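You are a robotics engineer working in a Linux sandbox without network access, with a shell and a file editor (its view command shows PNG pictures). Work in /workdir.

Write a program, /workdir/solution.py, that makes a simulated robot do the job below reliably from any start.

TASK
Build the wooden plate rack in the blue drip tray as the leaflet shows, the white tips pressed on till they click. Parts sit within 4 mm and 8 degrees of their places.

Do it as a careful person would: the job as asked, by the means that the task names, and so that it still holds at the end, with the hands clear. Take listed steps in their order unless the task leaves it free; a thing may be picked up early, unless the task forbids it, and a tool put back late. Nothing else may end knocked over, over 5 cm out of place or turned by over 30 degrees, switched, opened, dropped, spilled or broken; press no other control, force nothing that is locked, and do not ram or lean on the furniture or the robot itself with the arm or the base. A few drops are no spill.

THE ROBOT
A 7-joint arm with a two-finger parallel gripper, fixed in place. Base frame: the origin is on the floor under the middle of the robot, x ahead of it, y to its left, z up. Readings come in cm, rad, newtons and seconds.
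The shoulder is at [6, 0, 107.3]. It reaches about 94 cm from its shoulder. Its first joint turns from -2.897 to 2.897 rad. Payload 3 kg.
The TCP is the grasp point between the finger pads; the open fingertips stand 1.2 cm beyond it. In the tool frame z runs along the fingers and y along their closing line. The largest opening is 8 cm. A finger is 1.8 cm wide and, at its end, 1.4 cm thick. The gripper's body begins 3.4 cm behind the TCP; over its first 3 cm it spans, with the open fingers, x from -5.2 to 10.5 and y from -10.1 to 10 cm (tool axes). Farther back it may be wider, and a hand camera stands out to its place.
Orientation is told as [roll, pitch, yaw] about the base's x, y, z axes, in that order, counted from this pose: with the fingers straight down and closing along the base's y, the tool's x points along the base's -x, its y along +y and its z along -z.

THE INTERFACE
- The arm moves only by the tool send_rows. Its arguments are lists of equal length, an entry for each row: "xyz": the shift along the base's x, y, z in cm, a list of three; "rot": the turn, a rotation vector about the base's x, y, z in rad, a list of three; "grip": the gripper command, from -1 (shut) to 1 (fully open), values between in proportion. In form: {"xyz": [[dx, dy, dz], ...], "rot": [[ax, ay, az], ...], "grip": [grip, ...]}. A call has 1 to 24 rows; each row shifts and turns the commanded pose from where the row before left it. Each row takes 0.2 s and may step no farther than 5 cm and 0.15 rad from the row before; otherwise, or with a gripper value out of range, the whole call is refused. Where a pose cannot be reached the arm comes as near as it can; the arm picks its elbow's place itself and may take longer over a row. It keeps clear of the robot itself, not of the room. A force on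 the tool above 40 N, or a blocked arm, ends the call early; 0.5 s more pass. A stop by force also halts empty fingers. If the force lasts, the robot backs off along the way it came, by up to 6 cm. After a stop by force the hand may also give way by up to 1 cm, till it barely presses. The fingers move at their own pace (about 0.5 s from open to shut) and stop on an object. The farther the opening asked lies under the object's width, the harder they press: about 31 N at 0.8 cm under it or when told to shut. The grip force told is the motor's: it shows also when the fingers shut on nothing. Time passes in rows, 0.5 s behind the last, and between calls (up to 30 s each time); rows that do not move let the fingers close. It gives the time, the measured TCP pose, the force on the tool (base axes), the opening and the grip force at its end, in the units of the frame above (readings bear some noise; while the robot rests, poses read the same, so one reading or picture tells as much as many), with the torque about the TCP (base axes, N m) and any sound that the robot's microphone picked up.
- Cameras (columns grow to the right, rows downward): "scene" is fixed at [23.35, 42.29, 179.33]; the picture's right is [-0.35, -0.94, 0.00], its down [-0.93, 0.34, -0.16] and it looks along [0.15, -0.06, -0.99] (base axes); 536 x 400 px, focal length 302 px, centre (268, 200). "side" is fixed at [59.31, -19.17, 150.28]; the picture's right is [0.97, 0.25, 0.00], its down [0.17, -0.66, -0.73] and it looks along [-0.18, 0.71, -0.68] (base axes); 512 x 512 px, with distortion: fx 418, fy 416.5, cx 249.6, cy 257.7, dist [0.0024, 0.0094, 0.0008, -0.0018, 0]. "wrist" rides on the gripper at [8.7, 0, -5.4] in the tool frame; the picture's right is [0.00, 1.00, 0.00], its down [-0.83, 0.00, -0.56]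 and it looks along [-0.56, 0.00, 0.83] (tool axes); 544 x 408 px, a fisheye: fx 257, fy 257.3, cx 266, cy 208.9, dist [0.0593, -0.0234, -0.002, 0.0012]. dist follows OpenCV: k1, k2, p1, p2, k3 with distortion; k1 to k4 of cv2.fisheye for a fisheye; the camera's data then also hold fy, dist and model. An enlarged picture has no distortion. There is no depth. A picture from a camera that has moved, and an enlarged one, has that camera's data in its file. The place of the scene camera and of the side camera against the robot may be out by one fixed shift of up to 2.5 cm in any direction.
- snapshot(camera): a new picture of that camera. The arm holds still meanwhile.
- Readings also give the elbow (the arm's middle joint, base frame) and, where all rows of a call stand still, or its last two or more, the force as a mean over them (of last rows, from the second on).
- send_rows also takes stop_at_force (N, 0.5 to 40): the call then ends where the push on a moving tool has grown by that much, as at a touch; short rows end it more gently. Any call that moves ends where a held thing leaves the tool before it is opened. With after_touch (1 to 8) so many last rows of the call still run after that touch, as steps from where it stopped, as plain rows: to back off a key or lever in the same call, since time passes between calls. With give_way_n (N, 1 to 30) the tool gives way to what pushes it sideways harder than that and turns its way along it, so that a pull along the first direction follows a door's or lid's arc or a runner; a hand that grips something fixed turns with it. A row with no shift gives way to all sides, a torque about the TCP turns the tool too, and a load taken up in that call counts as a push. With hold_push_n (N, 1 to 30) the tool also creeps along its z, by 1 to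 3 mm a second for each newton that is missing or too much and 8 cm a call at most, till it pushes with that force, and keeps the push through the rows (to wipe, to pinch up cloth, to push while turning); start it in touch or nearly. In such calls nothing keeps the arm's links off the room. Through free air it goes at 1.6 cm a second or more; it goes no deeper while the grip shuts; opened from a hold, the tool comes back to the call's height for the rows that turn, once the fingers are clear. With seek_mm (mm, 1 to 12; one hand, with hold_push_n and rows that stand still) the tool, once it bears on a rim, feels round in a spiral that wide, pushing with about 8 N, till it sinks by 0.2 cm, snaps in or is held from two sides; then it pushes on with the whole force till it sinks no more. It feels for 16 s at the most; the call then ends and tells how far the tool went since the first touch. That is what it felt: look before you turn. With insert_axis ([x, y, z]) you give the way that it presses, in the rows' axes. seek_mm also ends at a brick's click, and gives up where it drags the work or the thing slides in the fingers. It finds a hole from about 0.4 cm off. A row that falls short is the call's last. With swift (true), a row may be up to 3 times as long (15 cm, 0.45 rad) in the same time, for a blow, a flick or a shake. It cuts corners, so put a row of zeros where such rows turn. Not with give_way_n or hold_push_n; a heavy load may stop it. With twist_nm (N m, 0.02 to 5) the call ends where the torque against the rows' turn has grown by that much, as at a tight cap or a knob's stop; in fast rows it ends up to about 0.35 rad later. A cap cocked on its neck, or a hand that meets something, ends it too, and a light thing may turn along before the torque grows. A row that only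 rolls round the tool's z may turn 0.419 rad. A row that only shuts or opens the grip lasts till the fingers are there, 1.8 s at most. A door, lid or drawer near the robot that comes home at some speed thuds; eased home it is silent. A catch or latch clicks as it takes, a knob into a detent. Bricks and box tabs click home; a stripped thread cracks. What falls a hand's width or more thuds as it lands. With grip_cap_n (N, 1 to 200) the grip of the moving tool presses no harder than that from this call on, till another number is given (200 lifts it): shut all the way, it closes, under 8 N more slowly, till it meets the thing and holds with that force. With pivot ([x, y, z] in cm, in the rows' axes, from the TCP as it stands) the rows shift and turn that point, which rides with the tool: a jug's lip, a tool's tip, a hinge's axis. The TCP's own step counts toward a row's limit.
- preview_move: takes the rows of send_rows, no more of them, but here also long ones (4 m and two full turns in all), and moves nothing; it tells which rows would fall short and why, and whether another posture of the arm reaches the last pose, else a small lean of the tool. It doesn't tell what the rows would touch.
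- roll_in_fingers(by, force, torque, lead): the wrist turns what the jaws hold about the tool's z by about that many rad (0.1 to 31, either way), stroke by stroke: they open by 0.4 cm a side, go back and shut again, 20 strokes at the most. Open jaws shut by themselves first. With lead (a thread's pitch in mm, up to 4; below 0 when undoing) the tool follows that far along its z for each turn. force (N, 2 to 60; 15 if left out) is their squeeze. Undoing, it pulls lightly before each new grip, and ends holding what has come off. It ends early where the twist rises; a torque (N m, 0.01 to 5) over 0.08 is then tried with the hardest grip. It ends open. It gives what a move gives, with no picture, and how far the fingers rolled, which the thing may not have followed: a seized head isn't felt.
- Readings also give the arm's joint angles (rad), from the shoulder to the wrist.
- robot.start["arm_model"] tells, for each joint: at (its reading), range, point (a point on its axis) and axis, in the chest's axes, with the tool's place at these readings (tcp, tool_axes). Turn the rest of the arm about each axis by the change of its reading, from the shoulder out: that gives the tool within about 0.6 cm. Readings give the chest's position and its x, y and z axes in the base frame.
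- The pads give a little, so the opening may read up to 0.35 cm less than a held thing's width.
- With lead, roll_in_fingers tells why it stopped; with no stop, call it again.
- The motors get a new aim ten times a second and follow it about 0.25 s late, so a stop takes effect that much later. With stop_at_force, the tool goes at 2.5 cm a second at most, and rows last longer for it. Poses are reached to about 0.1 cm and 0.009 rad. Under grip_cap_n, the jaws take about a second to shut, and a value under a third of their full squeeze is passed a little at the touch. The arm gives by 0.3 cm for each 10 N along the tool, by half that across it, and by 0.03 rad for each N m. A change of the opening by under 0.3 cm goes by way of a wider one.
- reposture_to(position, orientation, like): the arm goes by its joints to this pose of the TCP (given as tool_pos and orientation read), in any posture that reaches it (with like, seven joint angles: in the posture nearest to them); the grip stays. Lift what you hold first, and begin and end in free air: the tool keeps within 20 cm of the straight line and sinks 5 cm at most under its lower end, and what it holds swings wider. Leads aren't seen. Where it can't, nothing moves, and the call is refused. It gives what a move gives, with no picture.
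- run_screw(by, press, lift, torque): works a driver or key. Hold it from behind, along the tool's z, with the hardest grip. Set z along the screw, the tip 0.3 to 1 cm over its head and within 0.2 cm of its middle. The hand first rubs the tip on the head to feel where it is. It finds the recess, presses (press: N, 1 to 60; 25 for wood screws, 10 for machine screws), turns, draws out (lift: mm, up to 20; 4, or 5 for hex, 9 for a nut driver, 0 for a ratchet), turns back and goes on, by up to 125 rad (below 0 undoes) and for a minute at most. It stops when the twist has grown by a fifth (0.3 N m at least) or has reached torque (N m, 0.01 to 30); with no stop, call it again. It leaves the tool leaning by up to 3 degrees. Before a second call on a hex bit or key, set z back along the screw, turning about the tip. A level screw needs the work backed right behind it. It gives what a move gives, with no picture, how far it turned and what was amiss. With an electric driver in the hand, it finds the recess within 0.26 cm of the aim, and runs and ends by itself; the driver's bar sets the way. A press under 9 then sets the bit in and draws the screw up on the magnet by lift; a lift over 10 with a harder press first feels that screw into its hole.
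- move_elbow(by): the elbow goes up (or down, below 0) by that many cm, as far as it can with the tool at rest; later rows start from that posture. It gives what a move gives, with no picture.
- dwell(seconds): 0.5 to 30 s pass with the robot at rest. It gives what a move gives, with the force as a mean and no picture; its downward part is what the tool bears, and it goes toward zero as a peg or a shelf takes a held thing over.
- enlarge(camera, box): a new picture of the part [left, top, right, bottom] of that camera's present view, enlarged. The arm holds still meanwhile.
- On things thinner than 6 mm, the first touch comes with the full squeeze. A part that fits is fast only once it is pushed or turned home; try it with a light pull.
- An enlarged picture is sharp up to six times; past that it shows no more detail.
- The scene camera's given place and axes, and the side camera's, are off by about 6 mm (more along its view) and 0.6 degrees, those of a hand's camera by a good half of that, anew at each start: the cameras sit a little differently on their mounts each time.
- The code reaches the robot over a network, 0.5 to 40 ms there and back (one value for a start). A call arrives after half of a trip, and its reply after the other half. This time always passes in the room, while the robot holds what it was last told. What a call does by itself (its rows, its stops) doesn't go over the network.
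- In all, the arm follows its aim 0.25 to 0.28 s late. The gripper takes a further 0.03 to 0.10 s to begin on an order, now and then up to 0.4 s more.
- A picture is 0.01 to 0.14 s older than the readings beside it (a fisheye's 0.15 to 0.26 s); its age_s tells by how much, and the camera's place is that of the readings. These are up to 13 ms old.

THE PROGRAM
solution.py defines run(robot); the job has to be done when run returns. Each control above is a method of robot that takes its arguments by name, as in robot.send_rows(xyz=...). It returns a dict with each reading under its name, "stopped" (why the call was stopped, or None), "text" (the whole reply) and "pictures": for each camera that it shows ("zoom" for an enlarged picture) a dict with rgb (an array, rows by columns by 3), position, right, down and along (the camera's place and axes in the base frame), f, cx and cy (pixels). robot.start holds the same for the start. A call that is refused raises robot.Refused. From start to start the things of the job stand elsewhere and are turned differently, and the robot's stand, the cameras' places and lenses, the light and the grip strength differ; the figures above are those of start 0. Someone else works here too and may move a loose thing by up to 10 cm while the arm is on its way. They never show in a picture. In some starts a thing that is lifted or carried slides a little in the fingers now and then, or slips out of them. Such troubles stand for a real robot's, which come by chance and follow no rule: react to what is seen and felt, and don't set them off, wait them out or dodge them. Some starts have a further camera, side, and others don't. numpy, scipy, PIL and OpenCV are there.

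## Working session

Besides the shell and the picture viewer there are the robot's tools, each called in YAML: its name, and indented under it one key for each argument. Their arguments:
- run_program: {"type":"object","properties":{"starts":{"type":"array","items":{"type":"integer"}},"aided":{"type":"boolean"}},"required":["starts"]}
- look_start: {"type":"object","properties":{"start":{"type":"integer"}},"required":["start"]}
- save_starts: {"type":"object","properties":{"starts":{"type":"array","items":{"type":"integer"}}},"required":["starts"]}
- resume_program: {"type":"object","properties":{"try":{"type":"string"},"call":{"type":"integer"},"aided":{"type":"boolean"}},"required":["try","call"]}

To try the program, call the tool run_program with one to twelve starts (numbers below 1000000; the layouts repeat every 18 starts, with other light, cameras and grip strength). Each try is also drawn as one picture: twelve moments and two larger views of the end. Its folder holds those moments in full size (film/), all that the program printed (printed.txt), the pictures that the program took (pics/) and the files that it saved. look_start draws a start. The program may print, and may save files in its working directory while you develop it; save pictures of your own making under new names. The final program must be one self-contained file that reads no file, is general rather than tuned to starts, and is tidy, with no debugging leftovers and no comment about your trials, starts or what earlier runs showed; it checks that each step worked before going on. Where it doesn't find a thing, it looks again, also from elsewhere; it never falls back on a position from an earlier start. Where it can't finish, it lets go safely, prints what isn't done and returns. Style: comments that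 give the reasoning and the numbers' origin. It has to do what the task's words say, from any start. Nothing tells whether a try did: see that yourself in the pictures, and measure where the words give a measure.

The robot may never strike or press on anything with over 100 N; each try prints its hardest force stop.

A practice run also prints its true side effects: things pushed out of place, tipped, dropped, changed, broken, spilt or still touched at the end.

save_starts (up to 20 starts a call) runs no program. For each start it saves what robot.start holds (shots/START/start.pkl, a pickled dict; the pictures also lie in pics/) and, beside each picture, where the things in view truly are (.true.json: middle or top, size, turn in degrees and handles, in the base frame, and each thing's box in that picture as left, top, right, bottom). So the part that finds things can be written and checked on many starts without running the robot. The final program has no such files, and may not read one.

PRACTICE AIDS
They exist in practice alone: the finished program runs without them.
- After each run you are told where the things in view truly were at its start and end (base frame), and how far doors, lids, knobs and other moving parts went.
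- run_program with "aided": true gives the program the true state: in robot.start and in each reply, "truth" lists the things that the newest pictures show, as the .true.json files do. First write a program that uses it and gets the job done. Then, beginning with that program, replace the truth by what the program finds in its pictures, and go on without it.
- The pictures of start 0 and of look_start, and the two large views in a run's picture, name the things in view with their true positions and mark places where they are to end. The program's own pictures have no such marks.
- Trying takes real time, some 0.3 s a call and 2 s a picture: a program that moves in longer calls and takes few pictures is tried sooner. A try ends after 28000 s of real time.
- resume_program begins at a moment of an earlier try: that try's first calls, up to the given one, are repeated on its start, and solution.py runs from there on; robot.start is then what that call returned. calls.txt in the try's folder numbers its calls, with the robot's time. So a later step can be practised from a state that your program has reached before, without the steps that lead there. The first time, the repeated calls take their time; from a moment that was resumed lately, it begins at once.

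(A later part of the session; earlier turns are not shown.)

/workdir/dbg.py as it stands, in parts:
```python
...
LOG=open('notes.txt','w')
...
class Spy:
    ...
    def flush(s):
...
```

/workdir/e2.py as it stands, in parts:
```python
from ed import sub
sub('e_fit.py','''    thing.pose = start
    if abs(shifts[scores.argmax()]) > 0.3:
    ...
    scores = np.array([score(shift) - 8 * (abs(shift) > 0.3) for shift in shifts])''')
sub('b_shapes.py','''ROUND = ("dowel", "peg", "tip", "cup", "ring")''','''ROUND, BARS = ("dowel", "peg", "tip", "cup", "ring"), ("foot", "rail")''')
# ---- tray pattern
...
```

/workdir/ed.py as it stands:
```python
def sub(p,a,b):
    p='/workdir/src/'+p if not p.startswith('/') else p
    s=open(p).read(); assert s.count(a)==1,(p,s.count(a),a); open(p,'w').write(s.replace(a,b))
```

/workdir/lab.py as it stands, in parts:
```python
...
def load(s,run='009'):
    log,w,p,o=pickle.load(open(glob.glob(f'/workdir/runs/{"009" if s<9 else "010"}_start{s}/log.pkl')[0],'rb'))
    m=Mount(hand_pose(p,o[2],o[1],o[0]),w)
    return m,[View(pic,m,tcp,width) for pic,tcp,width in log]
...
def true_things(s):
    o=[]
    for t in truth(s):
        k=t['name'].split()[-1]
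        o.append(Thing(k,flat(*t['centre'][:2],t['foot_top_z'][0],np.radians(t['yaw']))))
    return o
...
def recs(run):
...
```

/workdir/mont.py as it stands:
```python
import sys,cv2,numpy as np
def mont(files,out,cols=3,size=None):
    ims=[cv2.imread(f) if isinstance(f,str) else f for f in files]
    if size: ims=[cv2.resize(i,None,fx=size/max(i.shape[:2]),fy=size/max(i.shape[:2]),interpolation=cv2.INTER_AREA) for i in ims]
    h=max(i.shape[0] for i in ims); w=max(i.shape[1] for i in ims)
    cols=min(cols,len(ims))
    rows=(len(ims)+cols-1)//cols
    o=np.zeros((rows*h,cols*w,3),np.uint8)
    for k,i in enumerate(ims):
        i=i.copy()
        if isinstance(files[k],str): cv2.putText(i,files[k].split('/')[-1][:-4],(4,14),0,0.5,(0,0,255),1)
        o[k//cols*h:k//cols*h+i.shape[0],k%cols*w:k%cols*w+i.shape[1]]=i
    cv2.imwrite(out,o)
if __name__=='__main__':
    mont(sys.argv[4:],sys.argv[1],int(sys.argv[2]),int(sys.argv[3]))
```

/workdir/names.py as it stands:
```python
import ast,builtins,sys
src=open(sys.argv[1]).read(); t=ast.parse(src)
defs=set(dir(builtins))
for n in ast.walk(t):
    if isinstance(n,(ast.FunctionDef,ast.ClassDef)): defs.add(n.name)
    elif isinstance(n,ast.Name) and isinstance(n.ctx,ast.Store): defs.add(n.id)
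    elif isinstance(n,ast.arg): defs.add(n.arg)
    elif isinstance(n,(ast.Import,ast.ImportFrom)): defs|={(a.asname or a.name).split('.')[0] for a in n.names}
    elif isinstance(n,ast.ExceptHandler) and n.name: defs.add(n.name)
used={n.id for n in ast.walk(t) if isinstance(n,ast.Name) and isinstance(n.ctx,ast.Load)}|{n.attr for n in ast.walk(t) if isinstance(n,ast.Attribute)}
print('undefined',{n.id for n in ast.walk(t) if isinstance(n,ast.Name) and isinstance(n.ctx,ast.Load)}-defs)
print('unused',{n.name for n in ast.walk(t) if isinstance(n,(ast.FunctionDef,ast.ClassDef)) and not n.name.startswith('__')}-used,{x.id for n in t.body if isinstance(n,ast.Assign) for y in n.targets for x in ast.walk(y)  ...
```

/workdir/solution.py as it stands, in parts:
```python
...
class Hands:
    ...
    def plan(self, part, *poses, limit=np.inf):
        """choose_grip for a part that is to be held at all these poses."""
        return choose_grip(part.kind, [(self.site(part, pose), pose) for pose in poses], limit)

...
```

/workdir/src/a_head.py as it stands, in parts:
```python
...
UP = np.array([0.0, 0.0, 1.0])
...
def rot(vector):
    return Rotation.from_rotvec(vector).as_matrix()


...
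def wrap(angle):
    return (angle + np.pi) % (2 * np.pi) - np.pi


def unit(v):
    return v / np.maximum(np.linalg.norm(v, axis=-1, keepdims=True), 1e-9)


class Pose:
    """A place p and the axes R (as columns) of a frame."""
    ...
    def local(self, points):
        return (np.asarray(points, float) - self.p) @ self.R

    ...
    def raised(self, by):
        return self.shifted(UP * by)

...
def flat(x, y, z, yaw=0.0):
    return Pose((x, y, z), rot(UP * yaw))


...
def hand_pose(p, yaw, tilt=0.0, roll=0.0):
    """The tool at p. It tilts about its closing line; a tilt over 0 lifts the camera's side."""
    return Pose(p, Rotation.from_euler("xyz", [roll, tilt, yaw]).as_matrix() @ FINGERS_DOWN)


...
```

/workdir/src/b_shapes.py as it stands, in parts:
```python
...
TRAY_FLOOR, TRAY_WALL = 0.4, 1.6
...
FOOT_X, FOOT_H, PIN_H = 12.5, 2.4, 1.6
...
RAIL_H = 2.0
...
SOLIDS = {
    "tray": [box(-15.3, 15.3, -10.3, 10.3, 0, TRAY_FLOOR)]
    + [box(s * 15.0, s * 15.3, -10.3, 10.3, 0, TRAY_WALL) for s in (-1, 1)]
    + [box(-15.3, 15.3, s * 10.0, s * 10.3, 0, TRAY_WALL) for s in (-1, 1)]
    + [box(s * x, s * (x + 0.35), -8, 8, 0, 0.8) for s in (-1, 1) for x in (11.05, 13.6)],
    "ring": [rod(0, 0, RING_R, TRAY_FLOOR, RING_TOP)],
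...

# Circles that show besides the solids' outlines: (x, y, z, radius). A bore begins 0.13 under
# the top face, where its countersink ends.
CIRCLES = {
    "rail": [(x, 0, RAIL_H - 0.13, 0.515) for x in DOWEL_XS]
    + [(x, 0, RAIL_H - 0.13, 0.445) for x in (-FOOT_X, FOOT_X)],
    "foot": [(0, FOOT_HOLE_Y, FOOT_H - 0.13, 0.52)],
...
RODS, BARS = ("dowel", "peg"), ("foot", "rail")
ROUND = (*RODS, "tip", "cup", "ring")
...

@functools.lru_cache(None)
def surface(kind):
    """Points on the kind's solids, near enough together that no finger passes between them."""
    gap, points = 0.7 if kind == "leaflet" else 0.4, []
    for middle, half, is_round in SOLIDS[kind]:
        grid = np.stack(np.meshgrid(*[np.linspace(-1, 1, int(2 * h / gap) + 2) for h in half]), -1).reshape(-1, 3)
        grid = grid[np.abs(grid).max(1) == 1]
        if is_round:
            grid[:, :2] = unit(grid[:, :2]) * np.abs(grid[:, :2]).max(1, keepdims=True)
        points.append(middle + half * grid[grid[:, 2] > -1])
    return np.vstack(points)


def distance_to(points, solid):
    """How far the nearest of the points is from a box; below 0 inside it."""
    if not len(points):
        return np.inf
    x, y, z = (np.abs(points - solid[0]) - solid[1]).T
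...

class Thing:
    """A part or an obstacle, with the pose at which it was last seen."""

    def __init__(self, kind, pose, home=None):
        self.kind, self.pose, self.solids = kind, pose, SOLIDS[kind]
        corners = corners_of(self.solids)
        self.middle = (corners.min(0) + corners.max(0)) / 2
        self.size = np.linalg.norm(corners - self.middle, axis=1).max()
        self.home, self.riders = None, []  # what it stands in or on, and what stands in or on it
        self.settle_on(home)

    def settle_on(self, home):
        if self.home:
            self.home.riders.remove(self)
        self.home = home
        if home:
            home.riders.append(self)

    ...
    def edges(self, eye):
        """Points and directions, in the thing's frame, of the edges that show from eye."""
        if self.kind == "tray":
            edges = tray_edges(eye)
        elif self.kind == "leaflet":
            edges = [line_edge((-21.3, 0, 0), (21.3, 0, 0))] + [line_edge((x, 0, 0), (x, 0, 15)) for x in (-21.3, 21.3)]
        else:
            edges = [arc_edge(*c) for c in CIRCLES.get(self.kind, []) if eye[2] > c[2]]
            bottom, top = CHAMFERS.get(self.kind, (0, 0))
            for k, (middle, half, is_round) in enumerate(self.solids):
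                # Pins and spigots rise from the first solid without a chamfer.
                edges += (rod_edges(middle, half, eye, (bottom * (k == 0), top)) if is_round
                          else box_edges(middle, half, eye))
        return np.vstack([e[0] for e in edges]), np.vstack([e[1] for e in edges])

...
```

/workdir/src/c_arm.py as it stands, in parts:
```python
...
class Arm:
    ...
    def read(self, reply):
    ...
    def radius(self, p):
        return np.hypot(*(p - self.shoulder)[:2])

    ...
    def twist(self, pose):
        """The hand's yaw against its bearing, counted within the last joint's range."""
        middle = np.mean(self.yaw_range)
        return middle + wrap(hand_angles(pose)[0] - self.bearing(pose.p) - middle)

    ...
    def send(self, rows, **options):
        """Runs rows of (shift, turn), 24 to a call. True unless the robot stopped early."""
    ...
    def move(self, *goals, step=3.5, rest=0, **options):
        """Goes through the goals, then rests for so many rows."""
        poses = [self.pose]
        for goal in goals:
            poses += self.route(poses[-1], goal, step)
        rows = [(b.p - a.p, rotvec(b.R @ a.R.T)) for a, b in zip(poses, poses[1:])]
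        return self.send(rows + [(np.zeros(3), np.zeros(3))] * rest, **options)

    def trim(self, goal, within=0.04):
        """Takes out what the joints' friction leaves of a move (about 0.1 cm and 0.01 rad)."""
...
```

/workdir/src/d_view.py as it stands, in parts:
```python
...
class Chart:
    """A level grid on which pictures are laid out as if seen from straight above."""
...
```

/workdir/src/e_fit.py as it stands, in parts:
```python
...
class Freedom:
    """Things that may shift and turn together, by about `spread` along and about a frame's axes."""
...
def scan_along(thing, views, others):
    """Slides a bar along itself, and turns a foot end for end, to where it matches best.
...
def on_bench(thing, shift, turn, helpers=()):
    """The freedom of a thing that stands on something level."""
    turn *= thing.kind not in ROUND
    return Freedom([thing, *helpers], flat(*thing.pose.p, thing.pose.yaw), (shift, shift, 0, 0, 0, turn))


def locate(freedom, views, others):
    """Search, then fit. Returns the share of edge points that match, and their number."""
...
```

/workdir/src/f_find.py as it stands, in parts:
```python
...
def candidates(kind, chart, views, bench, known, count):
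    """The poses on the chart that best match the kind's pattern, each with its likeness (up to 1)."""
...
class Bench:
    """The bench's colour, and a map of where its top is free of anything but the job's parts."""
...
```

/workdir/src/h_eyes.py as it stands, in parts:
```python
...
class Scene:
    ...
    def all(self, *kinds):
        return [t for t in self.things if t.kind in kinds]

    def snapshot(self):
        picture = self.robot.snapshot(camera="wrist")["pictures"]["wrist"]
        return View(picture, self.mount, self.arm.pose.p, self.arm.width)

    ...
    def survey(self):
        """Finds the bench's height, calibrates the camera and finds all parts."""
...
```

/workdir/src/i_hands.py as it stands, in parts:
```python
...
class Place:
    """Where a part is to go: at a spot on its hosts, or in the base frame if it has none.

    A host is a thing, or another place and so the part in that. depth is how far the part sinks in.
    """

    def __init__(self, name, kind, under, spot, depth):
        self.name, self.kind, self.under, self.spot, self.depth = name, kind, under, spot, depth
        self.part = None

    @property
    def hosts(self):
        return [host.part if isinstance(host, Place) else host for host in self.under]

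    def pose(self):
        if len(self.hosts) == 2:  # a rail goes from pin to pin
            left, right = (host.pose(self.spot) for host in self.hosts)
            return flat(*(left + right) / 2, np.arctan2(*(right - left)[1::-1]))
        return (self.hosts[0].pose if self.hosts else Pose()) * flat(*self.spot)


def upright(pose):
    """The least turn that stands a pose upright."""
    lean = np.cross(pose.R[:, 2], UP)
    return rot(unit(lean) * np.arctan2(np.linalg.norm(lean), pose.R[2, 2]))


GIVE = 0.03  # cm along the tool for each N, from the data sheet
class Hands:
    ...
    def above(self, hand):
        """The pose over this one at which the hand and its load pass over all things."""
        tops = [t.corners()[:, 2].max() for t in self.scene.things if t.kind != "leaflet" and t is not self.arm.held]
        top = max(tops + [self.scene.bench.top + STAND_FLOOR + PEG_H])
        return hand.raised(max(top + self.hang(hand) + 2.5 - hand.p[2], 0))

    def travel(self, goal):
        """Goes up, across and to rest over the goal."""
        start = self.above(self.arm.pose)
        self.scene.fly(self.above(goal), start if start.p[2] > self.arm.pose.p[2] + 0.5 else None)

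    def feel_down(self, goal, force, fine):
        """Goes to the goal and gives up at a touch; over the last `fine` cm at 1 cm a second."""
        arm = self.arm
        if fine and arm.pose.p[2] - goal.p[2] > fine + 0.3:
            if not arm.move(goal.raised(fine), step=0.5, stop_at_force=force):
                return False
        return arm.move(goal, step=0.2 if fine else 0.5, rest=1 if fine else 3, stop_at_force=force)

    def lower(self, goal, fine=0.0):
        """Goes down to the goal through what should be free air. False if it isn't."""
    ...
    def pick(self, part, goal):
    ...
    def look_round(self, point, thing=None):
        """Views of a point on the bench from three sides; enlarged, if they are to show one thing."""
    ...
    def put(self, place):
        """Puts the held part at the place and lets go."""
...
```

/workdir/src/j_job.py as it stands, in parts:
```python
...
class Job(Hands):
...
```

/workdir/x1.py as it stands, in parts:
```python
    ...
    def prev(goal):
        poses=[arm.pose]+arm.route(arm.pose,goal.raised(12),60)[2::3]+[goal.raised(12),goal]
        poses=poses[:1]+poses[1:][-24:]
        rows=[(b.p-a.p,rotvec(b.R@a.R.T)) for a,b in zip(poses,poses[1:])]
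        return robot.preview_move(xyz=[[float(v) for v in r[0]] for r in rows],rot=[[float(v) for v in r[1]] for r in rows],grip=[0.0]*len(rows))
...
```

View /tmp/m.png

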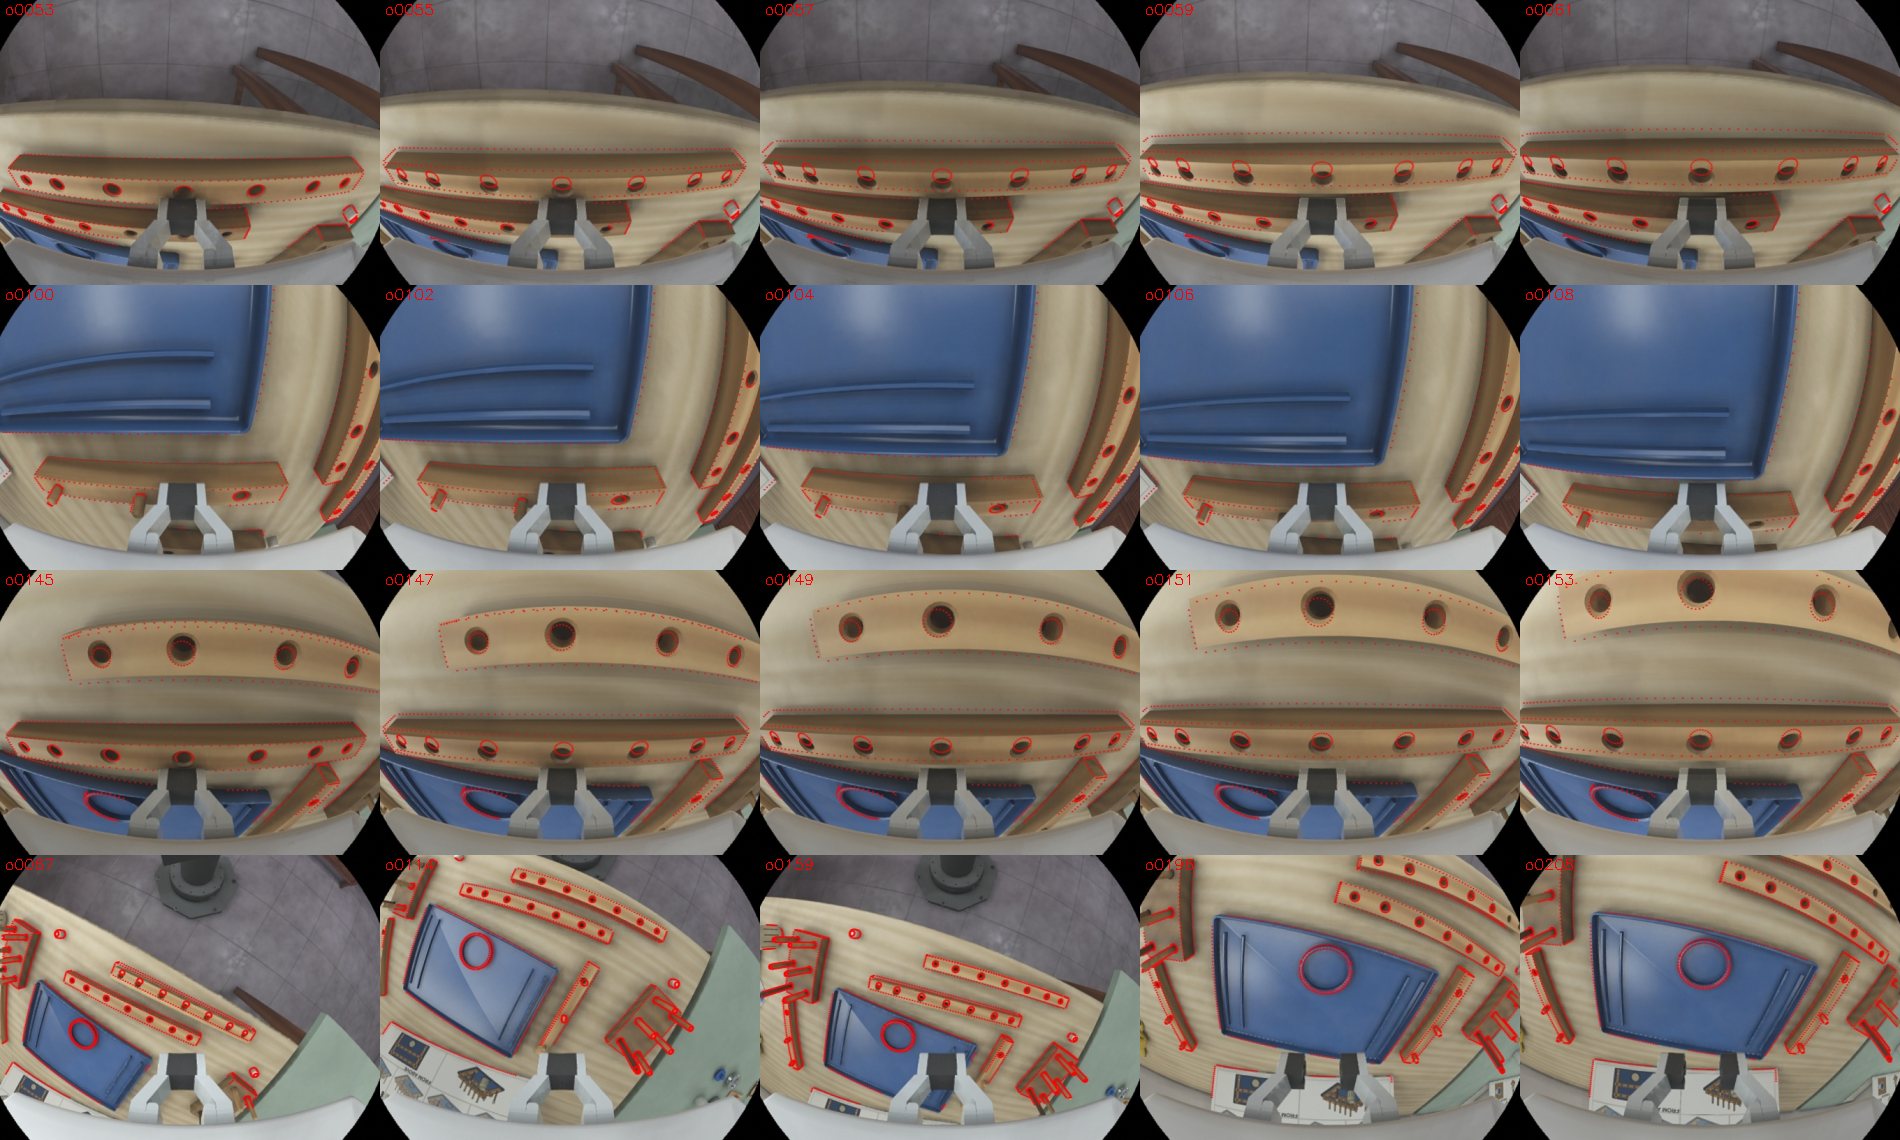

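```bash
cd /workdir; for r in 018_start38 018_start43 019_start39 019_start52 019_start61; do echo "== $r"; grep -n -B6 -A2 "slipped" runs/$r/notes.txt | cut -c1-170 | head -12; done; cat drop.py; cat ed.py; python3 - <<'E'
import pickle
yr,out=pickle.load(open('/workdir/runs/020_start1/prev.pkl','rb'))
print(yr)
import collections
for tilt in (-.85,1.2,.72,-.37):
  for r in (48,62,76):
    print(tilt,r,' '.join(f"{k[2]}:{v[0]:.0f}{'' if 'short' not in v[1]['text'] or 'No row' in v[1]['text'] else 'X'}" for k,v in out.items() if k[:2]==(tilt,r)))
print(collections.Counter(v[1]['text'][:90] for v in out.values()).most_common(6))
E
```

```text
== 018_start38
15- 26 sight foot 0.64 254.00
16- 26 pick foot [0.000 0.50 3.75] [2.88 0.000 0.000] 2.60 14.23 0.87
17- 29 sight foot 0.73 248.00
18- 29 near [-0.020 -0.026 0.000] -0.00
19- 32 grip 0.71 27.10 (-0.10 0.40 0.30) [0.045 0.005 0.079]
20- 33    stopped: stopped in row 9: the held thing left the tool; the commanded pose is now the measured one 0.02 (34.34 61.07 92.61)
21: 33 TROUBLE the foot has slipped out of the fingers
22- 41 guess 0.40 762.00 [29.98 60.74 73.96] [0.000 0.000 1.00]
23- 41 guess 0.49 762.00 [29.99 60.75 73.96] [0.000 0.000 1.00]
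== 018_start43
55- 94 pick rail [0.000 0.000 1.55] [0.000 0.000 0.000] 4.00 32.13 1.18
56- 98 sight rail 0.76 244.00
57- 98 near [0.014 0.007 0.000] 0.00
58-103 grip 2.19 34.90 (0.10 0.80 0.30) [0.055 -0.12 -0.061]
59-104    stopped: stopped in row 8: the held thing left the tool; the commanded pose is now the measured one 0.01 (50.05 15.80 90.65)
60-104    extra {'heard': 'thud, thud'}
61:104 TROUBLE the rail has slipped out of the fingers
62-112 guess 0.14 504.00 [41.54 54.47 73.99] [0.000 0.000 1.00]
63-112 guess 0.12 582.00 [41.87 51.76 73.99] [0.000 0.000 1.00]
== 019_start39
19- 26 pick foot [0.000 0.50 3.75] [2.88 0.000 0.000] 2.60 1.98 -1.13
20- 29 scan foot 61.69 18.07
21- 29 sight foot 0.87 247.00
22- 29 near [-0.019 -0.015 0.000] 0.00
23- 33 grip 0.74 28.80 (0.20 -0.40 0.10) [-0.11 0.078 0.066]
24- 34    stopped: stopped in row 7: the held thing left the tool; the commanded pose is now the measured one 0.01 (38.57 71.17 92.58)
25: 34 TROUBLE the foot has slipped out of the fingers
26- 42 scan foot -11.83 95.95
27- 42 guess 0.67 778.00 [38.75 71.52 74.02] [0.000 0.000 1.00]
== 019_start52
34- 49 pick foot [0.000 0.50 3.75] [-0.26 0.000 0.000] 2.60 22.11 0.46
35- 52 scan foot 54.93 4.40
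36- 52 sight foot 0.83 247.00
37- 52 near [-0.022 0.026 0.000] 0.00
38- 55 grip 0.72 40.40 (0.20 0.50 0.20) [0.10 0.039 0.11]
39- 56    stopped: stopped in row 8: the held thing left the tool; the commanded pose is now the measured one 0.00 (60.56 20.00 92.45)
40: 56 TROUBLE the foot has slipped out of the fingers
41- 64 scan foot -86.04 -70.55
42- 64 guess 0.21 691.00 [50.11 21.33 74.01] [0.000 0.000 1.00]
== 019_start61
80-118 sight dowel 0.65 83.00
81-118 pick dowel [0.000 0.000 7.10] [0.000 0.000 0.000] 2.80 6.06 0.11
82-121 sight dowel 0.73 83.00
83-121 near [0.000 -0.007 0.000] -0.00
84-126 grip 0.95 26.90 (-0.10 -0.10 -0.30) [-0.069 0.099 0.017]
85-127    stopped: stopped in row 7: the held thing left the tool; the commanded pose is now the measured one 0.00 (67.82 41.79 96.06)
86:127 TROUBLE the dowel has slipped out of the fingers
87-135 guess 0.18 249.00 [67.55 41.87 74.59] [0.000 0.000 1.00]
88-135 guess 0.22 176.00 [72.12 19.68 77.07] [0.000 0.000 1.00]

def run(robot):
    spy=Spy(robot); job=Spy.job=Job(spy); arm,sc=job.arm,job.scene
    rng=np.random.default_rng(int(abs(robot.start['pictures']['wrist']['rgb'].sum())%100000))
    real=job.bring; count=[0]
    def bring(place):
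        if place.kind in BARS: return real(place)
        if place.kind=='dowel' and rng.random()<.3: return real(place)
        part,_=job.choose(place); goal=place.pose
        if not np.isfinite(job.plan(part,part.pose,goal())[0]): goal=lambda:part.pose
        job.pick(part,goal); hand=job.hand_for(goal())[0]
        poses=[arm.pose]
        for g in (job.above(arm.pose),job.above(arm.pose),job.above(hand)): poses+=arm.route(poses[-1],g)
        rows=[(b.p-a.p,rotvec(b.R@a.R.T)) for a,b in zip(poses,poses[1:])]
        k=int(rng.integers(2,min(len(rows),21)+1)); rows=(rows+[(np.zeros(3),np.zeros(3))]*3)[:k+2]
        grip=[-1.0]*k+[(arm.width+.7)/4-1]*2
        arm.opening=arm.width+.7
        arm.read(spy.send_rows(xyz=[[float(v) for v in r[0]] for r in rows],rot=[[float(v) for v in r[1]] for r in rows],grip=grip))
        note('DROP',part.kind,k,part.pose.p); at=np.array([*part.pose.p[:2],sc.bench.top]); arm.hold(None); sc.things.remove(part); arm.grip(8); job.travel(arm.pose)
        for tw in (0,1.5,-1.5): sc.view_from(sc.station(at,30,.35,tw))
        place.part=Thing(place.kind,place.pose())
    job.bring=bring
    job.return_tray=lambda:None
    try: job.build()
    except Exception: traceback.print_exc(limit=-3,file=LOG); print(traceback.format_exc(limit=-1))
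    spy.flush(); pickle.dump(Spy.truth,open('truth.pkl','wb')); pickle.dump(Spy.recs,open('recs.pkl','wb')); LOG.flush()
def sub(p,a,b):
    p='/workdir/src/'+p if not p.startswith('/') else p
    s=open(p).read(); assert s.count(a)==1,(p,s.count(a),a); open(p,'w').write(s.replace(a,b))
(-2.07694, 3.64774)
-0.85 48 -2.0:23 -1.5:30 -1.0:37 -0.5:40 0.0:39 0.5:40 1.0:37 1.5:30 2.0:23 2.5:17 3.0:14 3.5:15
-0.85 62 -2.0:9 -1.5:17 -1.0:24 -0.5:27 0.0:27 0.5:27 1.0:24 1.5:17 2.0:9 2.5:3 3.0:0 3.5:1
-0.85 76 -2.0:-4X -1.5:3 -1.0:10 -0.5:14 0.0:14 0.5:14 1.0:10 1.5:3 2.0:-4X 2.5:-11X 3.0:-14X 3.5:-13X
1.2 48 -2.0:33 -1.5:24 -1.0:16 -0.5:9 0.0:7 0.5:9 1.0:16 1.5:24 2.0:33 2.5:39 3.0:39X 3.5:40X
1.2 62 -2.0:21 -1.5:12 -1.0:3 -0.5:-4X 0.0:-7X 0.5:-4X 1.0:3 1.5:12 2.0:21 2.5:27 3.0:26X 3.5:27X
1.2 76 -2.0:8X -1.5:-1X -1.0:-11X -0.5:-18X 0.0:-21X 0.5:-18X 1.0:-11X 1.5:-1X 2.0:8 2.5:14 3.0:13 3.5:14
0.72 48 -2.0:33 -1.5:27 -1.0:22 -0.5:17 0.0:16 0.5:17 1.0:22 1.5:27 2.0:33 2.5:37 3.0:37 3.5:37
0.72 62 -2.0:20 -1.5:14 -1.0:8 -0.5:4 0.0:2 0.5:4 1.0:8 1.5:14 2.0:20 2.5:24 3.0:25 3.5:25
0.72 76 -2.0:7 -1.5:1 -1.0:-5X -0.5:-10X 0.0:-12X 0.5:-10X 1.0:-5X 1.5:1 2.0:7 2.5:11 3.0:12 3.5:12
-0.37 48 -2.0:28 -1.5:31 -1.0:34 -0.5:36 0.0:36 0.5:36 1.0:34 1.5:31 2.0:28 2.5:25 3.0:24 3.5:24
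-0.37 62 -2.0:14 -1.5:17 -1.0:20 -0.5:22 0.0:23 0.5:22 1.0:20 1.5:17 2.0:14 2.5:11 3.0:10 3.5:10
-0.37 76 -2.0:0 -1.5:4 -1.0:7 -0.5:9 0.0:10 0.5:9 1.0:7 1.5:4 2.0:0 2.5:-2X 3.0:-4X 3.5:-3X
[('every row is in reach', 116), ('would fall short: row 9, 10, 11 (row 9: the arm is stretched; short by 1.0 cm and 0.192 ra', 1), ('would fall short: row 4, 5, 6 (row 4: the arm is stretched; short by 0.5 cm and 0.035 rad;', 1), ('would fall short: row 5, 6, 7 (row 5: the arm is stretched; short by 2.1 cm and 0.209 rad;', 1), ('would fall short: row 5, 6, 7, 8 (row 5: the arm is stretched; short by 1.2 cm and 0.14 ra', 1), ('would fall short: row 6, 7, 8, 9, 10 (row 6: the arm is stretched; short by 2.0 cm and 0.3', 1)]
```

```bash
cd /workdir; cp -r src old/src4; R=runs/019_start52; python3 mont.py /tmp/m.png 3 544 $R/o0060.jpg $R/o0062.jpg $R/o0064.jpg runs/018_start43/o0098.jpg runs/018_start43/o0110.jpg runs/019_start61/o0131.jpg runs/019_start61/o0133.jpg runs/019_start61/o0135.jpg runs/018_start38/o0039.jpg; ls $R | head -30 | tr '\n' ' '; grep -n "" runs/018_start43/calls.txt | sed -n 102,106p | cut -c1-900
```

```text
calls.txt film film.png notes.txt o0002.jpg o0004.jpg o0006.jpg o0008.jpg o0010.jpg o0012.jpg o0014.jpg o0016.jpg o0018.jpg o0020.jpg o0022.jpg o0024.jpg o0026.jpg o0029.jpg o0036.jpg o0040.jpg o0047.jpg o0049.jpg o0052.jpg o0060.jpg o0062.jpg o0064.jpg o0067.jpg o0069.jpg o0071.jpg o0074.jpg 102:102 221.9 s send_rows
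103:103 223.1 s send_rows
104:104 225.1 s send_rows
105:105 226.4 s send_rows
106:106 228.1 s send_rows
```

View /tmp/m.png

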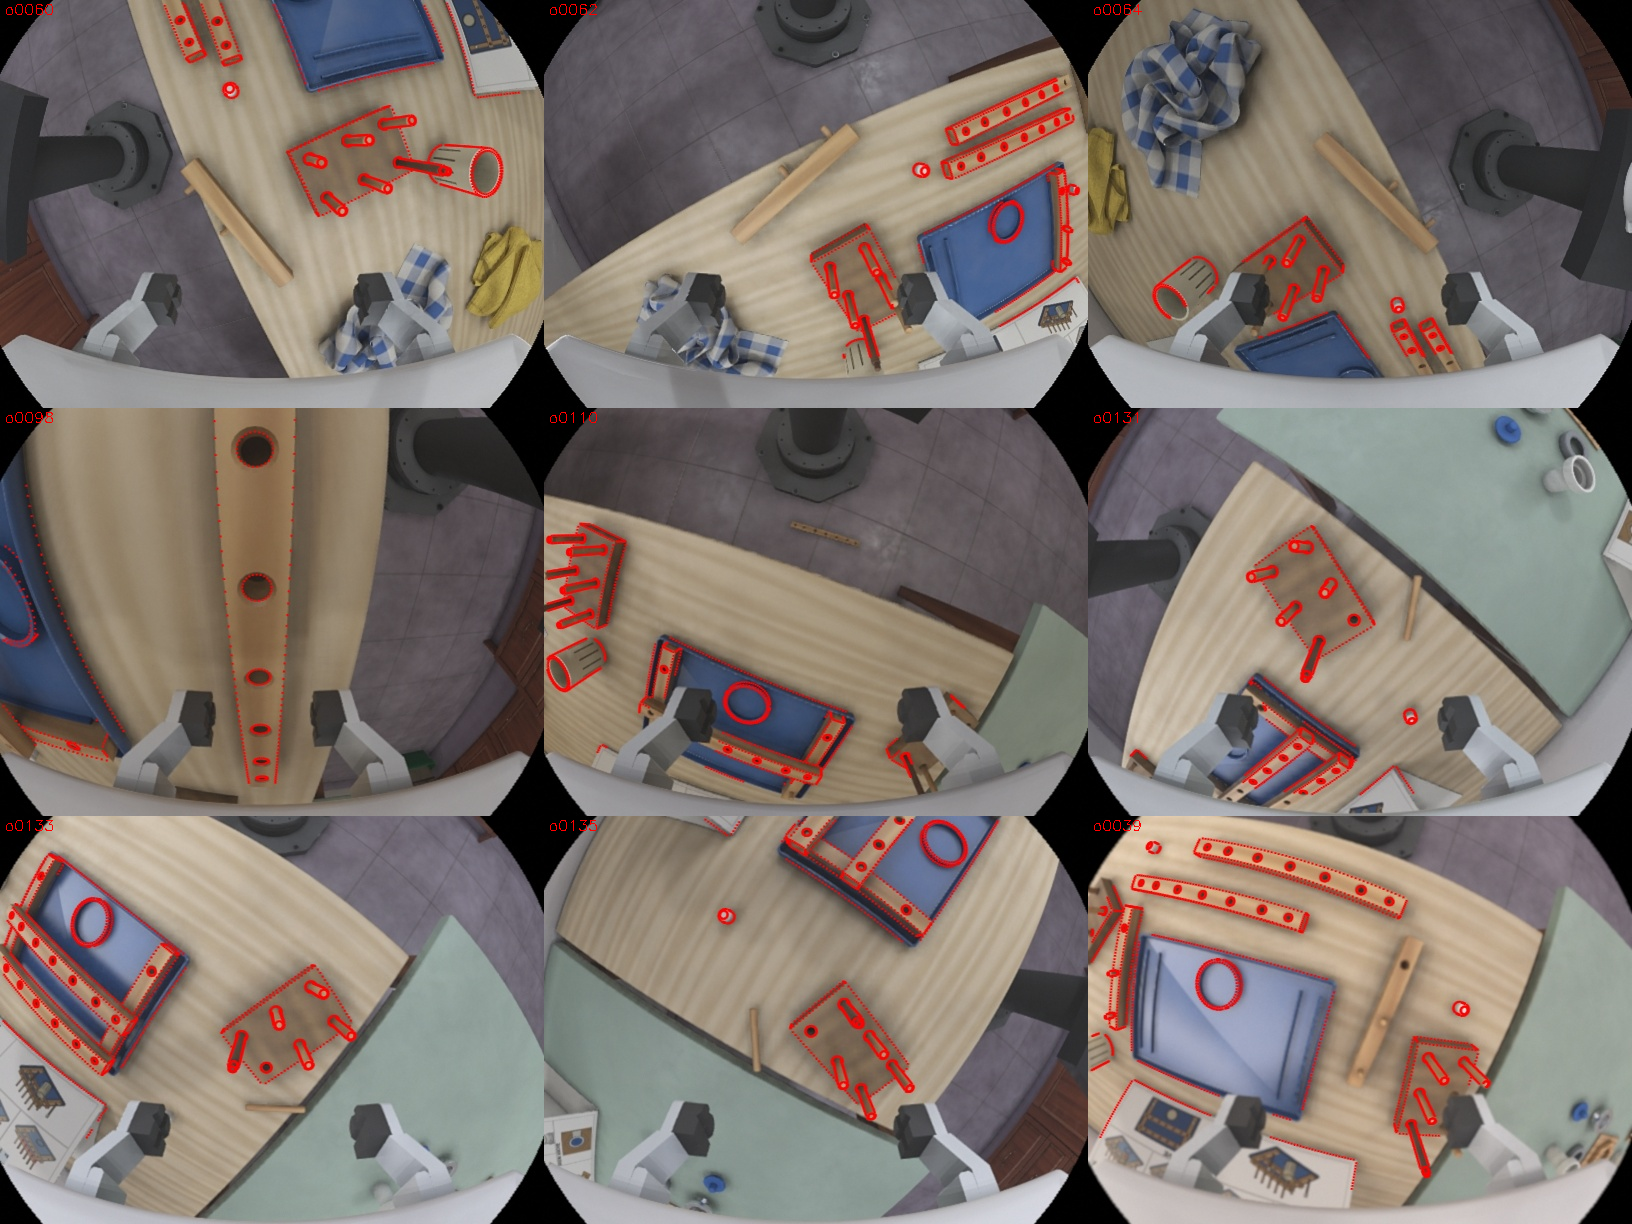

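```bash
cd /workdir; cat > e_.py <<'E'
from ed import sub
sub('b_shapes.py','''    + [(x, 0, RAIL_H - 0.13, 0.445) for x in (-FOOT_X, FOOT_X)],''','''    + [(x, 0, z, 0.445) for x in (-FOOT_X, FOOT_X) for z in (RAIL_H - 0.13, 0.13)],''')
sub('b_shapes.py','''# Circles that show besides the solids' outlines: (x, y, z, radius). A bore begins 0.13 under
# the top face, where its countersink ends.''','''# Circles that show besides the solids' outlines: (x, y, z, radius). A bore begins 0.13 inside
# a face, where its countersink ends. Those with z under 0.5 show from below, the others from above.''')
sub('b_shapes.py','''if eye[2] > c[2]]''','''if (eye[2] > c[2]) == (c[2] > 0.5)]''')
sub('b_shapes.py','''class Thing:
''','''@functools.lru_cache(None)
def rolled(kind, quarters):
    """The pose of a part that has rolled over by so many quarter turns, in a level frame under its middle."""
    middle, half, _ = SOLIDS[kind][0]
    turn = rot(np.eye(3)[half[:2].argmax()] * quarters * np.pi / 2)
    return Pose(UP * np.abs(turn @ half)[2], turn) * Pose(-middle)


def quarters_of(kind, pose):
    """By how many quarter turns a part at this pose has rolled over: 0 if it is upright."""
    if kind not in BARS:
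        return int(pose.R[2, 2] < 0.8)
    return max(range(4), key=lambda quarters: pose.R[2] @ rolled(kind, quarters).R[2])


class Thing:
''')
sub('b_shapes.py','''    def settle_on(self, home):''','''    @property
    def quarters(self):
        return quarters_of(self.kind, self.pose)

    def settle_on(self, home):''')
sub('e_fit.py','''    turn *= thing.kind not in ROUND
    return Freedom([thing, *helpers], flat(*thing.pose.p, thing.pose.yaw), (shift, shift, 0, 0, 0, turn))''','''    turn *= thing.kind not in ROUND or thing.quarters > 0
    return Freedom([thing, *helpers], flat(*thing.pose(thing.middle * UP), thing.pose.yaw), (shift, shift, 0, 0, 0, turn))''')
E
python3 e_.py; cat > t17.py <<'E'
from lab import *
def note(*a): pass
R=recs('019_start52'); V=[R[n][0] for n in (60,62,64)]; K=R[64][1]
tray=K[0]; V0=[R[n][0] for n in (2,4,6,8,10,12)]
bench=Bench(tray,V0); top=tray.pose.p[2]
chart=Chart(flat(60,20,top),30,30,.2)
t0=time.time(); C=candidates('foot',chart,V,bench,K,6); print(time.time()-t0)
for l,g in C: print(l,g.p,g.yaw)
part=Thing('foot',Pose())
for l,g in C[:3]:
  for q in (0,1,3):
    for turn in (0,np.pi):
        t0=time.time(); part.pose=g*flat(0,0,0,turn)*rolled('foot',q)
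        s=locate(on_bench(part,.3,.02),V,K); print(q,turn,np.round(s,2),round((s[0]-.4)*s[1]),part.pose(part.middle),round(time.time()-t0,2))
  print()
E
OMP_NUM_THREADS=1 python3 t17.py; grep -n "foot" runs/019_start52/printed.txt | head -3
```

```text
0.7206757068634033
0.95314467 [58.8  17.   74.01] 1.0821041362364843
0.608589 [57.2  18.   74.01] 1.0821041362364843
0.6026984 [60.4  16.   74.01] 1.0821041362364843
0.5229399 [62.2  15.2  74.01] 1.0821041362364843
0.5199378 [55.4  18.8  74.01] 1.0122909661567112
0.4401354 [63.8  14.2  74.01] 1.1519173063162575
0 0 [  0.26 762.  ] -108 [58.514 16.815 76.01 ] 0.08
0 3.141592653589793 [  0.27 762.  ] -98 [58.651 16.745 76.01 ] 0.08
1 0 [  0.5 710. ] 70 [59.134 17.623 75.01 ] 0.08
1 3.141592653589793 [  0.55 712.  ] 110 [58.378 16.208 75.01 ] 0.08
3 0 [  0.71 713.  ] 221 [58.379 16.205 75.01 ] 0.08
3 3.141592653589793 [  0.5 710. ] 73 [59.138 17.625 75.01 ] 0.08

0 0 [  0.26 762.  ] -107 [57.203 17.525 76.01 ] 0.08
0 3.141592653589793 [  0.24 762.  ] -119 [57.128 17.559 76.01 ] 0.08
1 0 [  0.4 709. ] 0 [57.22 18.64 75.01] 0.08
1 3.141592653589793 [  0.5 712. ] 73 [56.999 16.942 75.01 ] 0.08
3 0 [  0.48 713.  ] 54 [56.507 17.197 75.01 ] 0.08
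3 3.141592653589793 [  0.41 710.  ] 6 [57.28  18.611 75.01 ] 0.08

0 0 [  0.23 762.  ] -131 [59.936 16.072 76.01 ] 0.08
0 3.141592653589793 [  0.23 762.  ] -126 [59.704 16.187 76.01 ] 0.08
1 0 [  0.42 710.  ] 15 [60.282 17.013 75.01 ] 0.08
1 3.141592653589793 [  0.43 712.  ] 21 [60.047 15.322 75.01 ] 0.08
3 0 [  0.47 713.  ] 49 [59.959 15.361 75.01 ] 0.08
3 3.141592653589793 [  0.41 709.  ] 6 [60.254 17.033 75.01 ] 0.08

1:Trouble: the foot has slipped out of the fingers.
2:The lost foot is not to be seen.
3:Trouble: no foot is left in sight.
```

```bash
cd /workdir; cat > x2.py <<'E'

def refit(job,part,middle):
    sc=job.scene; sc.things.remove(part)
    views=job.look_round(middle)
    chart=Chart(flat(*middle[:2],sc.bench.top),22,22,.2)
    best=None
    for l,g in candidates(part.kind,chart,views,sc.bench,sc.things,2):
        for q in ((0,1,3) if part.kind=='foot' else (0,1,2,3)):
            part.pose=g*rolled(part.kind,q); locate(on_bench(part,.3,.015),views,sc.things)
            scan_along(part,views,sc.things); s,c=locate(on_bench(part,.15,.01),views,sc.things); e=(s-.4)*c
            note('  att',q,part.quarters,s,c,e)
            if best is None or e>best[0]: best=e,part.pose
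    part.pose=best[1]; sc.things.append(part); note('refit',part.kind,part.quarters,part.pose(part.solids[0][0]))
def flip(job,part,way,beta,d,press,mode):
    arm,sc=job.arm,job.scene
    middle,half,_=part.solids[0]; c=part.pose(middle-(0,2.5*(part.kind=='foot'),0))
    w=np.abs(way@part.pose.R)@half; h=2*np.abs(part.pose.R[2])@half
    pivot=c+way*w-UP*h/2
    yaw=np.arctan2(way[1],way[0])
    hs=[hand_pose(pivot,yaw+t,s*beta) for t,s in ((0,1),(np.pi,-1))]
    R=min(hs,key=lambda p:abs(arm.twist(p)-.5)).R
    note('z.way',R[:,2]@way,w,h)
    t=lambda a: way*np.cos(a)-UP*np.sin(a)
    def at(a): return Pose(pivot+h*(way*np.sin(a)+UP*np.cos(a))-d*t(max(a,beta))+0.9*t(beta)-1.2*R[:,2],R)
    arm.opening=0.0; job.travel(at(0)); job.lower(at(0).raised(.6)); arm.trim(at(0).raised(.6))
    job.feel_down(at(0).raised(-.7),2.5,9); off=arm.pose.p[2]-at(0).p[2]; note('touch',off,arm.reply['contact_force'])
    arm.move(arm.pose,rest=2); note('rest',arm.pose.p[2]-at(0).p[2],arm.reply['contact_force'])
    sc.snapshot()
    kw=dict(hold_push_n=press) if mode else {}
    down=off-(0 if mode else press*GIVE)
    if not mode: arm.move(at(0).raised(down),rest=1); note('press',arm.reply['contact_force'])
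    for k2 in range(3):
        As=(np.arange(1,9)+8*k2)*.05
        P=[at(As[0]-.05).p]+[at(a).p for a in As]
        arm.send([(b-a,np.zeros(3)) for a,b in zip(P,P[1:])],**kw)
        note('roll',part.kind,k2,arm.reply['contact_force'],(arm.pose.p-at(As[-1]).p)@np.array([way,UP]).T); sc.snapshot()
    job.travel(arm.pose); q=part.quarters; before=part.pose(middle)
    refit(job,part,c); note('RESULT',part.kind,(beta,d,press,mode),q,'->',part.quarters,(part.pose(middle)-before)@way)
def run(robot):
    spy=Spy(robot); job=Spy.job=Job(spy); arm,sc=job.arm,job.scene
    sc.survey(); top=sc.bench.top
    try:
        part=min(sc.all('foot'),key=lambda t:arm.radius(t.pose.p))
        job.pick(part,lambda:part.pose); tr=sc.tray.pose
        job.put(Place('x','foot',[],(*tr((0,4,TRAY_FLOOR)),tr.yaw+np.pi/2),0.0))
        foot=part
        part=max(sc.all('rail'),key=lambda t:np.linalg.norm(t.pose.p-tr.p)); other=[t for t in sc.all('rail') if t is not part][0]
        job.pick(other,lambda:other.pose); job.put(Place('x','rail',[],(*tr((0,8.3,TRAY_FLOOR)),tr.yaw),0.0))
        way=unit(np.cross(part.pose.R[:,0],UP)); way*=np.sign(way@(tr.p-part.pose.p))
        for k,v in enumerate(((.25,.5,4,0),(.25,.5,4,1),(.4,.6,5,0),(.12,.3,5,0),(.25,.3,8,0),(.3,.9,4,0))):
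            way=unit(np.cross(part.pose.R[:,0],UP)); way*=np.sign(way@(tr.p-part.pose.p))
            if abs(tr.local(part.pose(part.solids[0][0]))[1])<16.5: way=-way
            flip(job,part,way,*v)
    except Exception: traceback.print_exc(limit=-3,file=LOG); print(traceback.format_exc(limit=-1))
    spy.flush(); pickle.dump(Spy.recs,open('recs.pkl','wb')); LOG.flush()
E
python3 - <<'E'
exec(open('/workdir/lab.py').read())
for s in range(18):
    T=true_things(s); tr=[t for t in T if t.kind=='tray'][0].pose
    print(s,[np.round([*tr.local(t.pose.p)[:2],np.degrees(wrap(2*(t.pose.yaw-tr.yaw))/2)],1).tolist() for t in T if t.kind=='rail'],np.hypot(*(tr.p[:2]-(6,0))).round())
E
```

```text
0 [[2.8, -18.7, 0.0], [-0.7, -14.3, 2.0]] 74.0
1 [[-13.0, -23.6, 5.0], [-5.9, -17.1, 8.0]] 68.0
2 [[-6.0, -22.3, -5.0], [4.8, -17.0, -4.0]] 70.0
3 [[-3.4, -21.8, 5.0], [-0.4, -14.6, 0.0]] 67.0
4 [[-2.8, -21.5, 9.0], [3.1, -15.5, 1.0]] 77.0
5 [[-3.9, -19.9, -5.0], [-2.5, -14.5, 2.0]] 67.0
6 [[1.9, -22.6, 0.0], [7.6, -17.1, 6.0]] 81.0
7 [[-3.4, -21.0, 3.0], [-1.6, -15.7, 2.0]] 66.0
8 [[-5.4, -20.2, -2.0], [1.2, -15.3, -1.0]] 77.0
9 [[-19.8, -21.9, 6.0], [2.6, -15.0, 7.0]] 67.0
10 [[3.5, -23.7, 9.0], [0.3, -17.6, 3.0]] 74.0
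11 [[-6.0, -22.8, 1.0], [1.0, -15.2, 8.0]] 74.0
12 [[5.2, -21.3, 2.0], [0.1, -16.1, 0.0]] 73.0
13 [[-17.1, -21.2, 2.0], [-4.5, -14.4, 0.0]] 66.0
14 [[-4.0, -21.7, -1.0], [0.4, -16.3, -3.0]] 68.0
15 [[12.1, -22.3, 5.0], [0.8, -17.5, 7.0]] 65.0
16 [[-8.1, -22.1, 3.0], [-5.8, -17.4, 0.0]] 74.0
17 [[-2.9, -24.0, 10.0], [6.0, -16.9, 4.0]] 70.0
```

```bash
cd /workdir; python3 - <<'E'
s=open('x2.py').read()
a=s.index("        part=min(sc.all('foot')"); b=s.index("        for k,v in enumerate")
s=s[:a]+'''        tr=sc.tray.pose
        part=max(sc.all('rail'),key=lambda t:abs(tr.local(t.pose.p)[1])); other=[t for t in sc.all('rail') if t is not part][0]
        job.pick(other,lambda:other.pose); job.put(Place('x','rail',[],(*tr((0,0,.8)),tr.yaw),0.0))
        if tr.local(part.pose.p)[0]>-8:
            job.pick(part,lambda:part.pose); job.put(Place('x','rail',[],(*tr((0,6,.8)),tr.yaw),0.0))
            part=min(sc.all('foot'),key=lambda t:job.plan(t,t.pose)[0])
            goal=flat(*tr((0,-20,0)),tr.yaw+np.pi/2)
            job.pick(part,lambda:goal); job.put(Place('x','foot',[],(*goal.p,goal.yaw),0.0))
'''+s[b:]
s=s.replace('''            way=unit(np.cross(part.pose.R[:,0],UP)); way*=np.sign(way@(tr.p-part.pose.p))
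            if abs(tr.local(part.pose(part.solids[0][0]))[1])<16.5: way=-way
''','''            way=unit(np.cross(part.pose.R[:,int(part.kind=='foot')],UP)); way*=np.sign(way@(tr.p-part.pose.p))
            if abs(tr.local(part.pose(part.solids[0][0]))[1])<17.5: way=-way
            if part.kind=='foot' and part.quarters: way=-unit(part.pose.R[:,2]*(1,1,0))
''')
open('x2.py','w').write(s)
E
cat src/*.py dbg.py x2.py > solution.py; python3 names.py solution.py
```

```text
undefined set()
unused set() set()
```

run_program:
  starts: [1,17]

```text
start 1: the program ran to its end; ended at 491 s after 181 calls; force stops 0; side effects: none; picture: runs/021_start1/film.png
truly, at the start (base frame, cm): blue drip tray middle [46.1, 55.4, 74.8], turned -49.0 degrees; rack foot middle [32.5, 71.9, 76.0], turned 134.0 degrees; rack rail middle [19.8, 49.7, 75.0], turned 136.0 degrees; pale dowel middle [10.8, 75.0, 78.8], turned -58.0 degrees; pale dowel middle [13.5, 70.8, 78.8], turned -58.0 degrees; pale dowel middle [15.1, 77.7, 78.8], turned -58.0 degrees; pale dowel middle [17.7, 73.5, 78.8], turned -58.0 degrees; pale dowel middle [19.3, 80.4, 78.8], turned -58.0 degrees; dark peg middle [22.0, 76.2, 80.5], turned -58.0 degrees; rack foot middle [68.5, 40.3, 76.0], turned -38.0 degrees; rack rail middle [29.3, 48.6, 75.0], turned -41.0 degrees; pale dowel middle [47.7, 27.8, 78.8], turned -46.0 degrees; pale dowel middle [51.2, 24.2, 78.8], turned -46.0 degrees; pale dowel middle [51.3, 31.3, 78.8], turned -46.0 degrees; pale dowel middle [54.8, 27.7, 78.8], turned -46.0 degrees; pale dowel middle [54.9, 34.8, 78.8], turned -46.0 degrees
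truly, at the end (base frame, cm): blue drip tray middle [46.1, 55.4, 74.8], turned -49.0 degrees; rack foot middle [32.5, 71.9, 76.0], turned 134.0 degrees; rack rail middle [24.4, 54.3, 75.1], turned 134.0 degrees; pale dowel middle [10.8, 75.0, 78.8], turned -58.0 degrees; pale dowel middle [13.5, 70.8, 78.8], turned -58.0 degrees; pale dowel middle [15.1, 77.7, 78.8], turned -58.0 degrees; pale dowel middle [17.7, 73.5, 78.8], turned -58.0 degrees; pale dowel middle [19.3, 80.4, 78.8], turned -58.0 degrees; dark peg middle [22.0, 76.2, 80.5], turned -58.0 degrees; rack foot middle [68.5, 40.3, 76.0], turned -38.0 degrees; rack rail middle [46.2, 55.5, 76.0], turned -49.0 degrees; pale dowel middle [47.7, 27.8, 78.8], turned -46.0 degrees; pale dowel middle [51.2, 24.2, 78.8], turned -46.0 degrees; pale dowel middle [51.3, 31.3, 78.8], turned -46.0 degrees; pale dowel middle [54.8, 27.7, 78.8], turned -46.0 degrees; pale dowel middle [54.9, 34.8, 78.8], turned -46.0 degrees

start 17: the program ran to its end; ended at 580 s after 221 calls; force stops 0; side effects: none; picture: runs/021_start17/film.png
truly, at the start (base frame, cm): blue drip tray middle [57.5, 46.7, 74.8], turned -51.0 degrees; rack foot middle [44.0, 62.1, 76.0], turned -42.0 degrees; rack rail middle [37.0, 33.8, 75.0], turned -41.0 degrees; pale dowel middle [29.7, 64.2, 78.8], turned -49.0 degrees; pale dowel middle [33.0, 60.4, 78.8], turned -49.0 degrees; pale dowel middle [33.5, 67.5, 78.8], turned -49.0 degrees; pale dowel middle [36.8, 63.7, 78.8], turned -49.0 degrees; pale dowel middle [37.3, 70.7, 78.8], turned -49.0 degrees; dark peg middle [40.6, 66.9, 80.5], turned -49.0 degrees; rack foot middle [72.0, 30.9, 76.0], turned -45.0 degrees; rack rail middle [48.1, 31.4,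 75.0], turned -47.0 degrees; pale dowel middle [63.5, 15.0, 78.8], turned -52.0 degrees; pale dowel middle [66.5, 11.1, 78.8], turned -52.0 degrees; pale dowel middle [67.4, 18.1, 78.8], turned -52.0 degrees; pale dowel middle [70.5, 14.1, 78.8], turned -52.0 degrees; pale dowel middle [71.4, 21.1, 78.8], turned -52.0 degrees
truly, at the end (base frame, cm): blue drip tray middle [57.5, 46.7, 74.8], turned -51.0 degrees; rack foot middle [44.0, 62.1, 76.0], turned -42.0 degrees; rack rail middle [62.1, 50.6, 76.0], turned 130.0 degrees; pale dowel middle [29.7, 64.2, 78.8], turned -49.0 degrees; pale dowel middle [33.0, 60.4, 78.8], turned -49.0 degrees; pale dowel middle [33.5, 67.5, 78.8], turned -49.0 degrees; pale dowel middle [36.8, 63.7, 78.8], turned -49.0 degrees; pale dowel middle [37.3, 70.7, 78.8], turned -49.0 degrees; dark peg middle [40.6, 66.9, 80.5], turned -49.0 degrees; rack foot middle [42.4, 34.6, 75.0], turned -148.0 degrees; rack rail middle [57.5, 46.7, 76.0], turned -51.0 degrees; pale dowel middle [63.5, 15.0, 78.8], turned -52.0 degrees; pale dowel middle [66.5, 11.1, 78.8], turned -52.0 degrees; pale dowel middle [67.4, 18.1, 78.8], turned -52.0 degrees; pale dowel middle [70.5, 14.1, 78.8], turned -52.0 degrees; pale dowel middle [71.4, 21.1, 78.8], turned -52.0 degrees
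```

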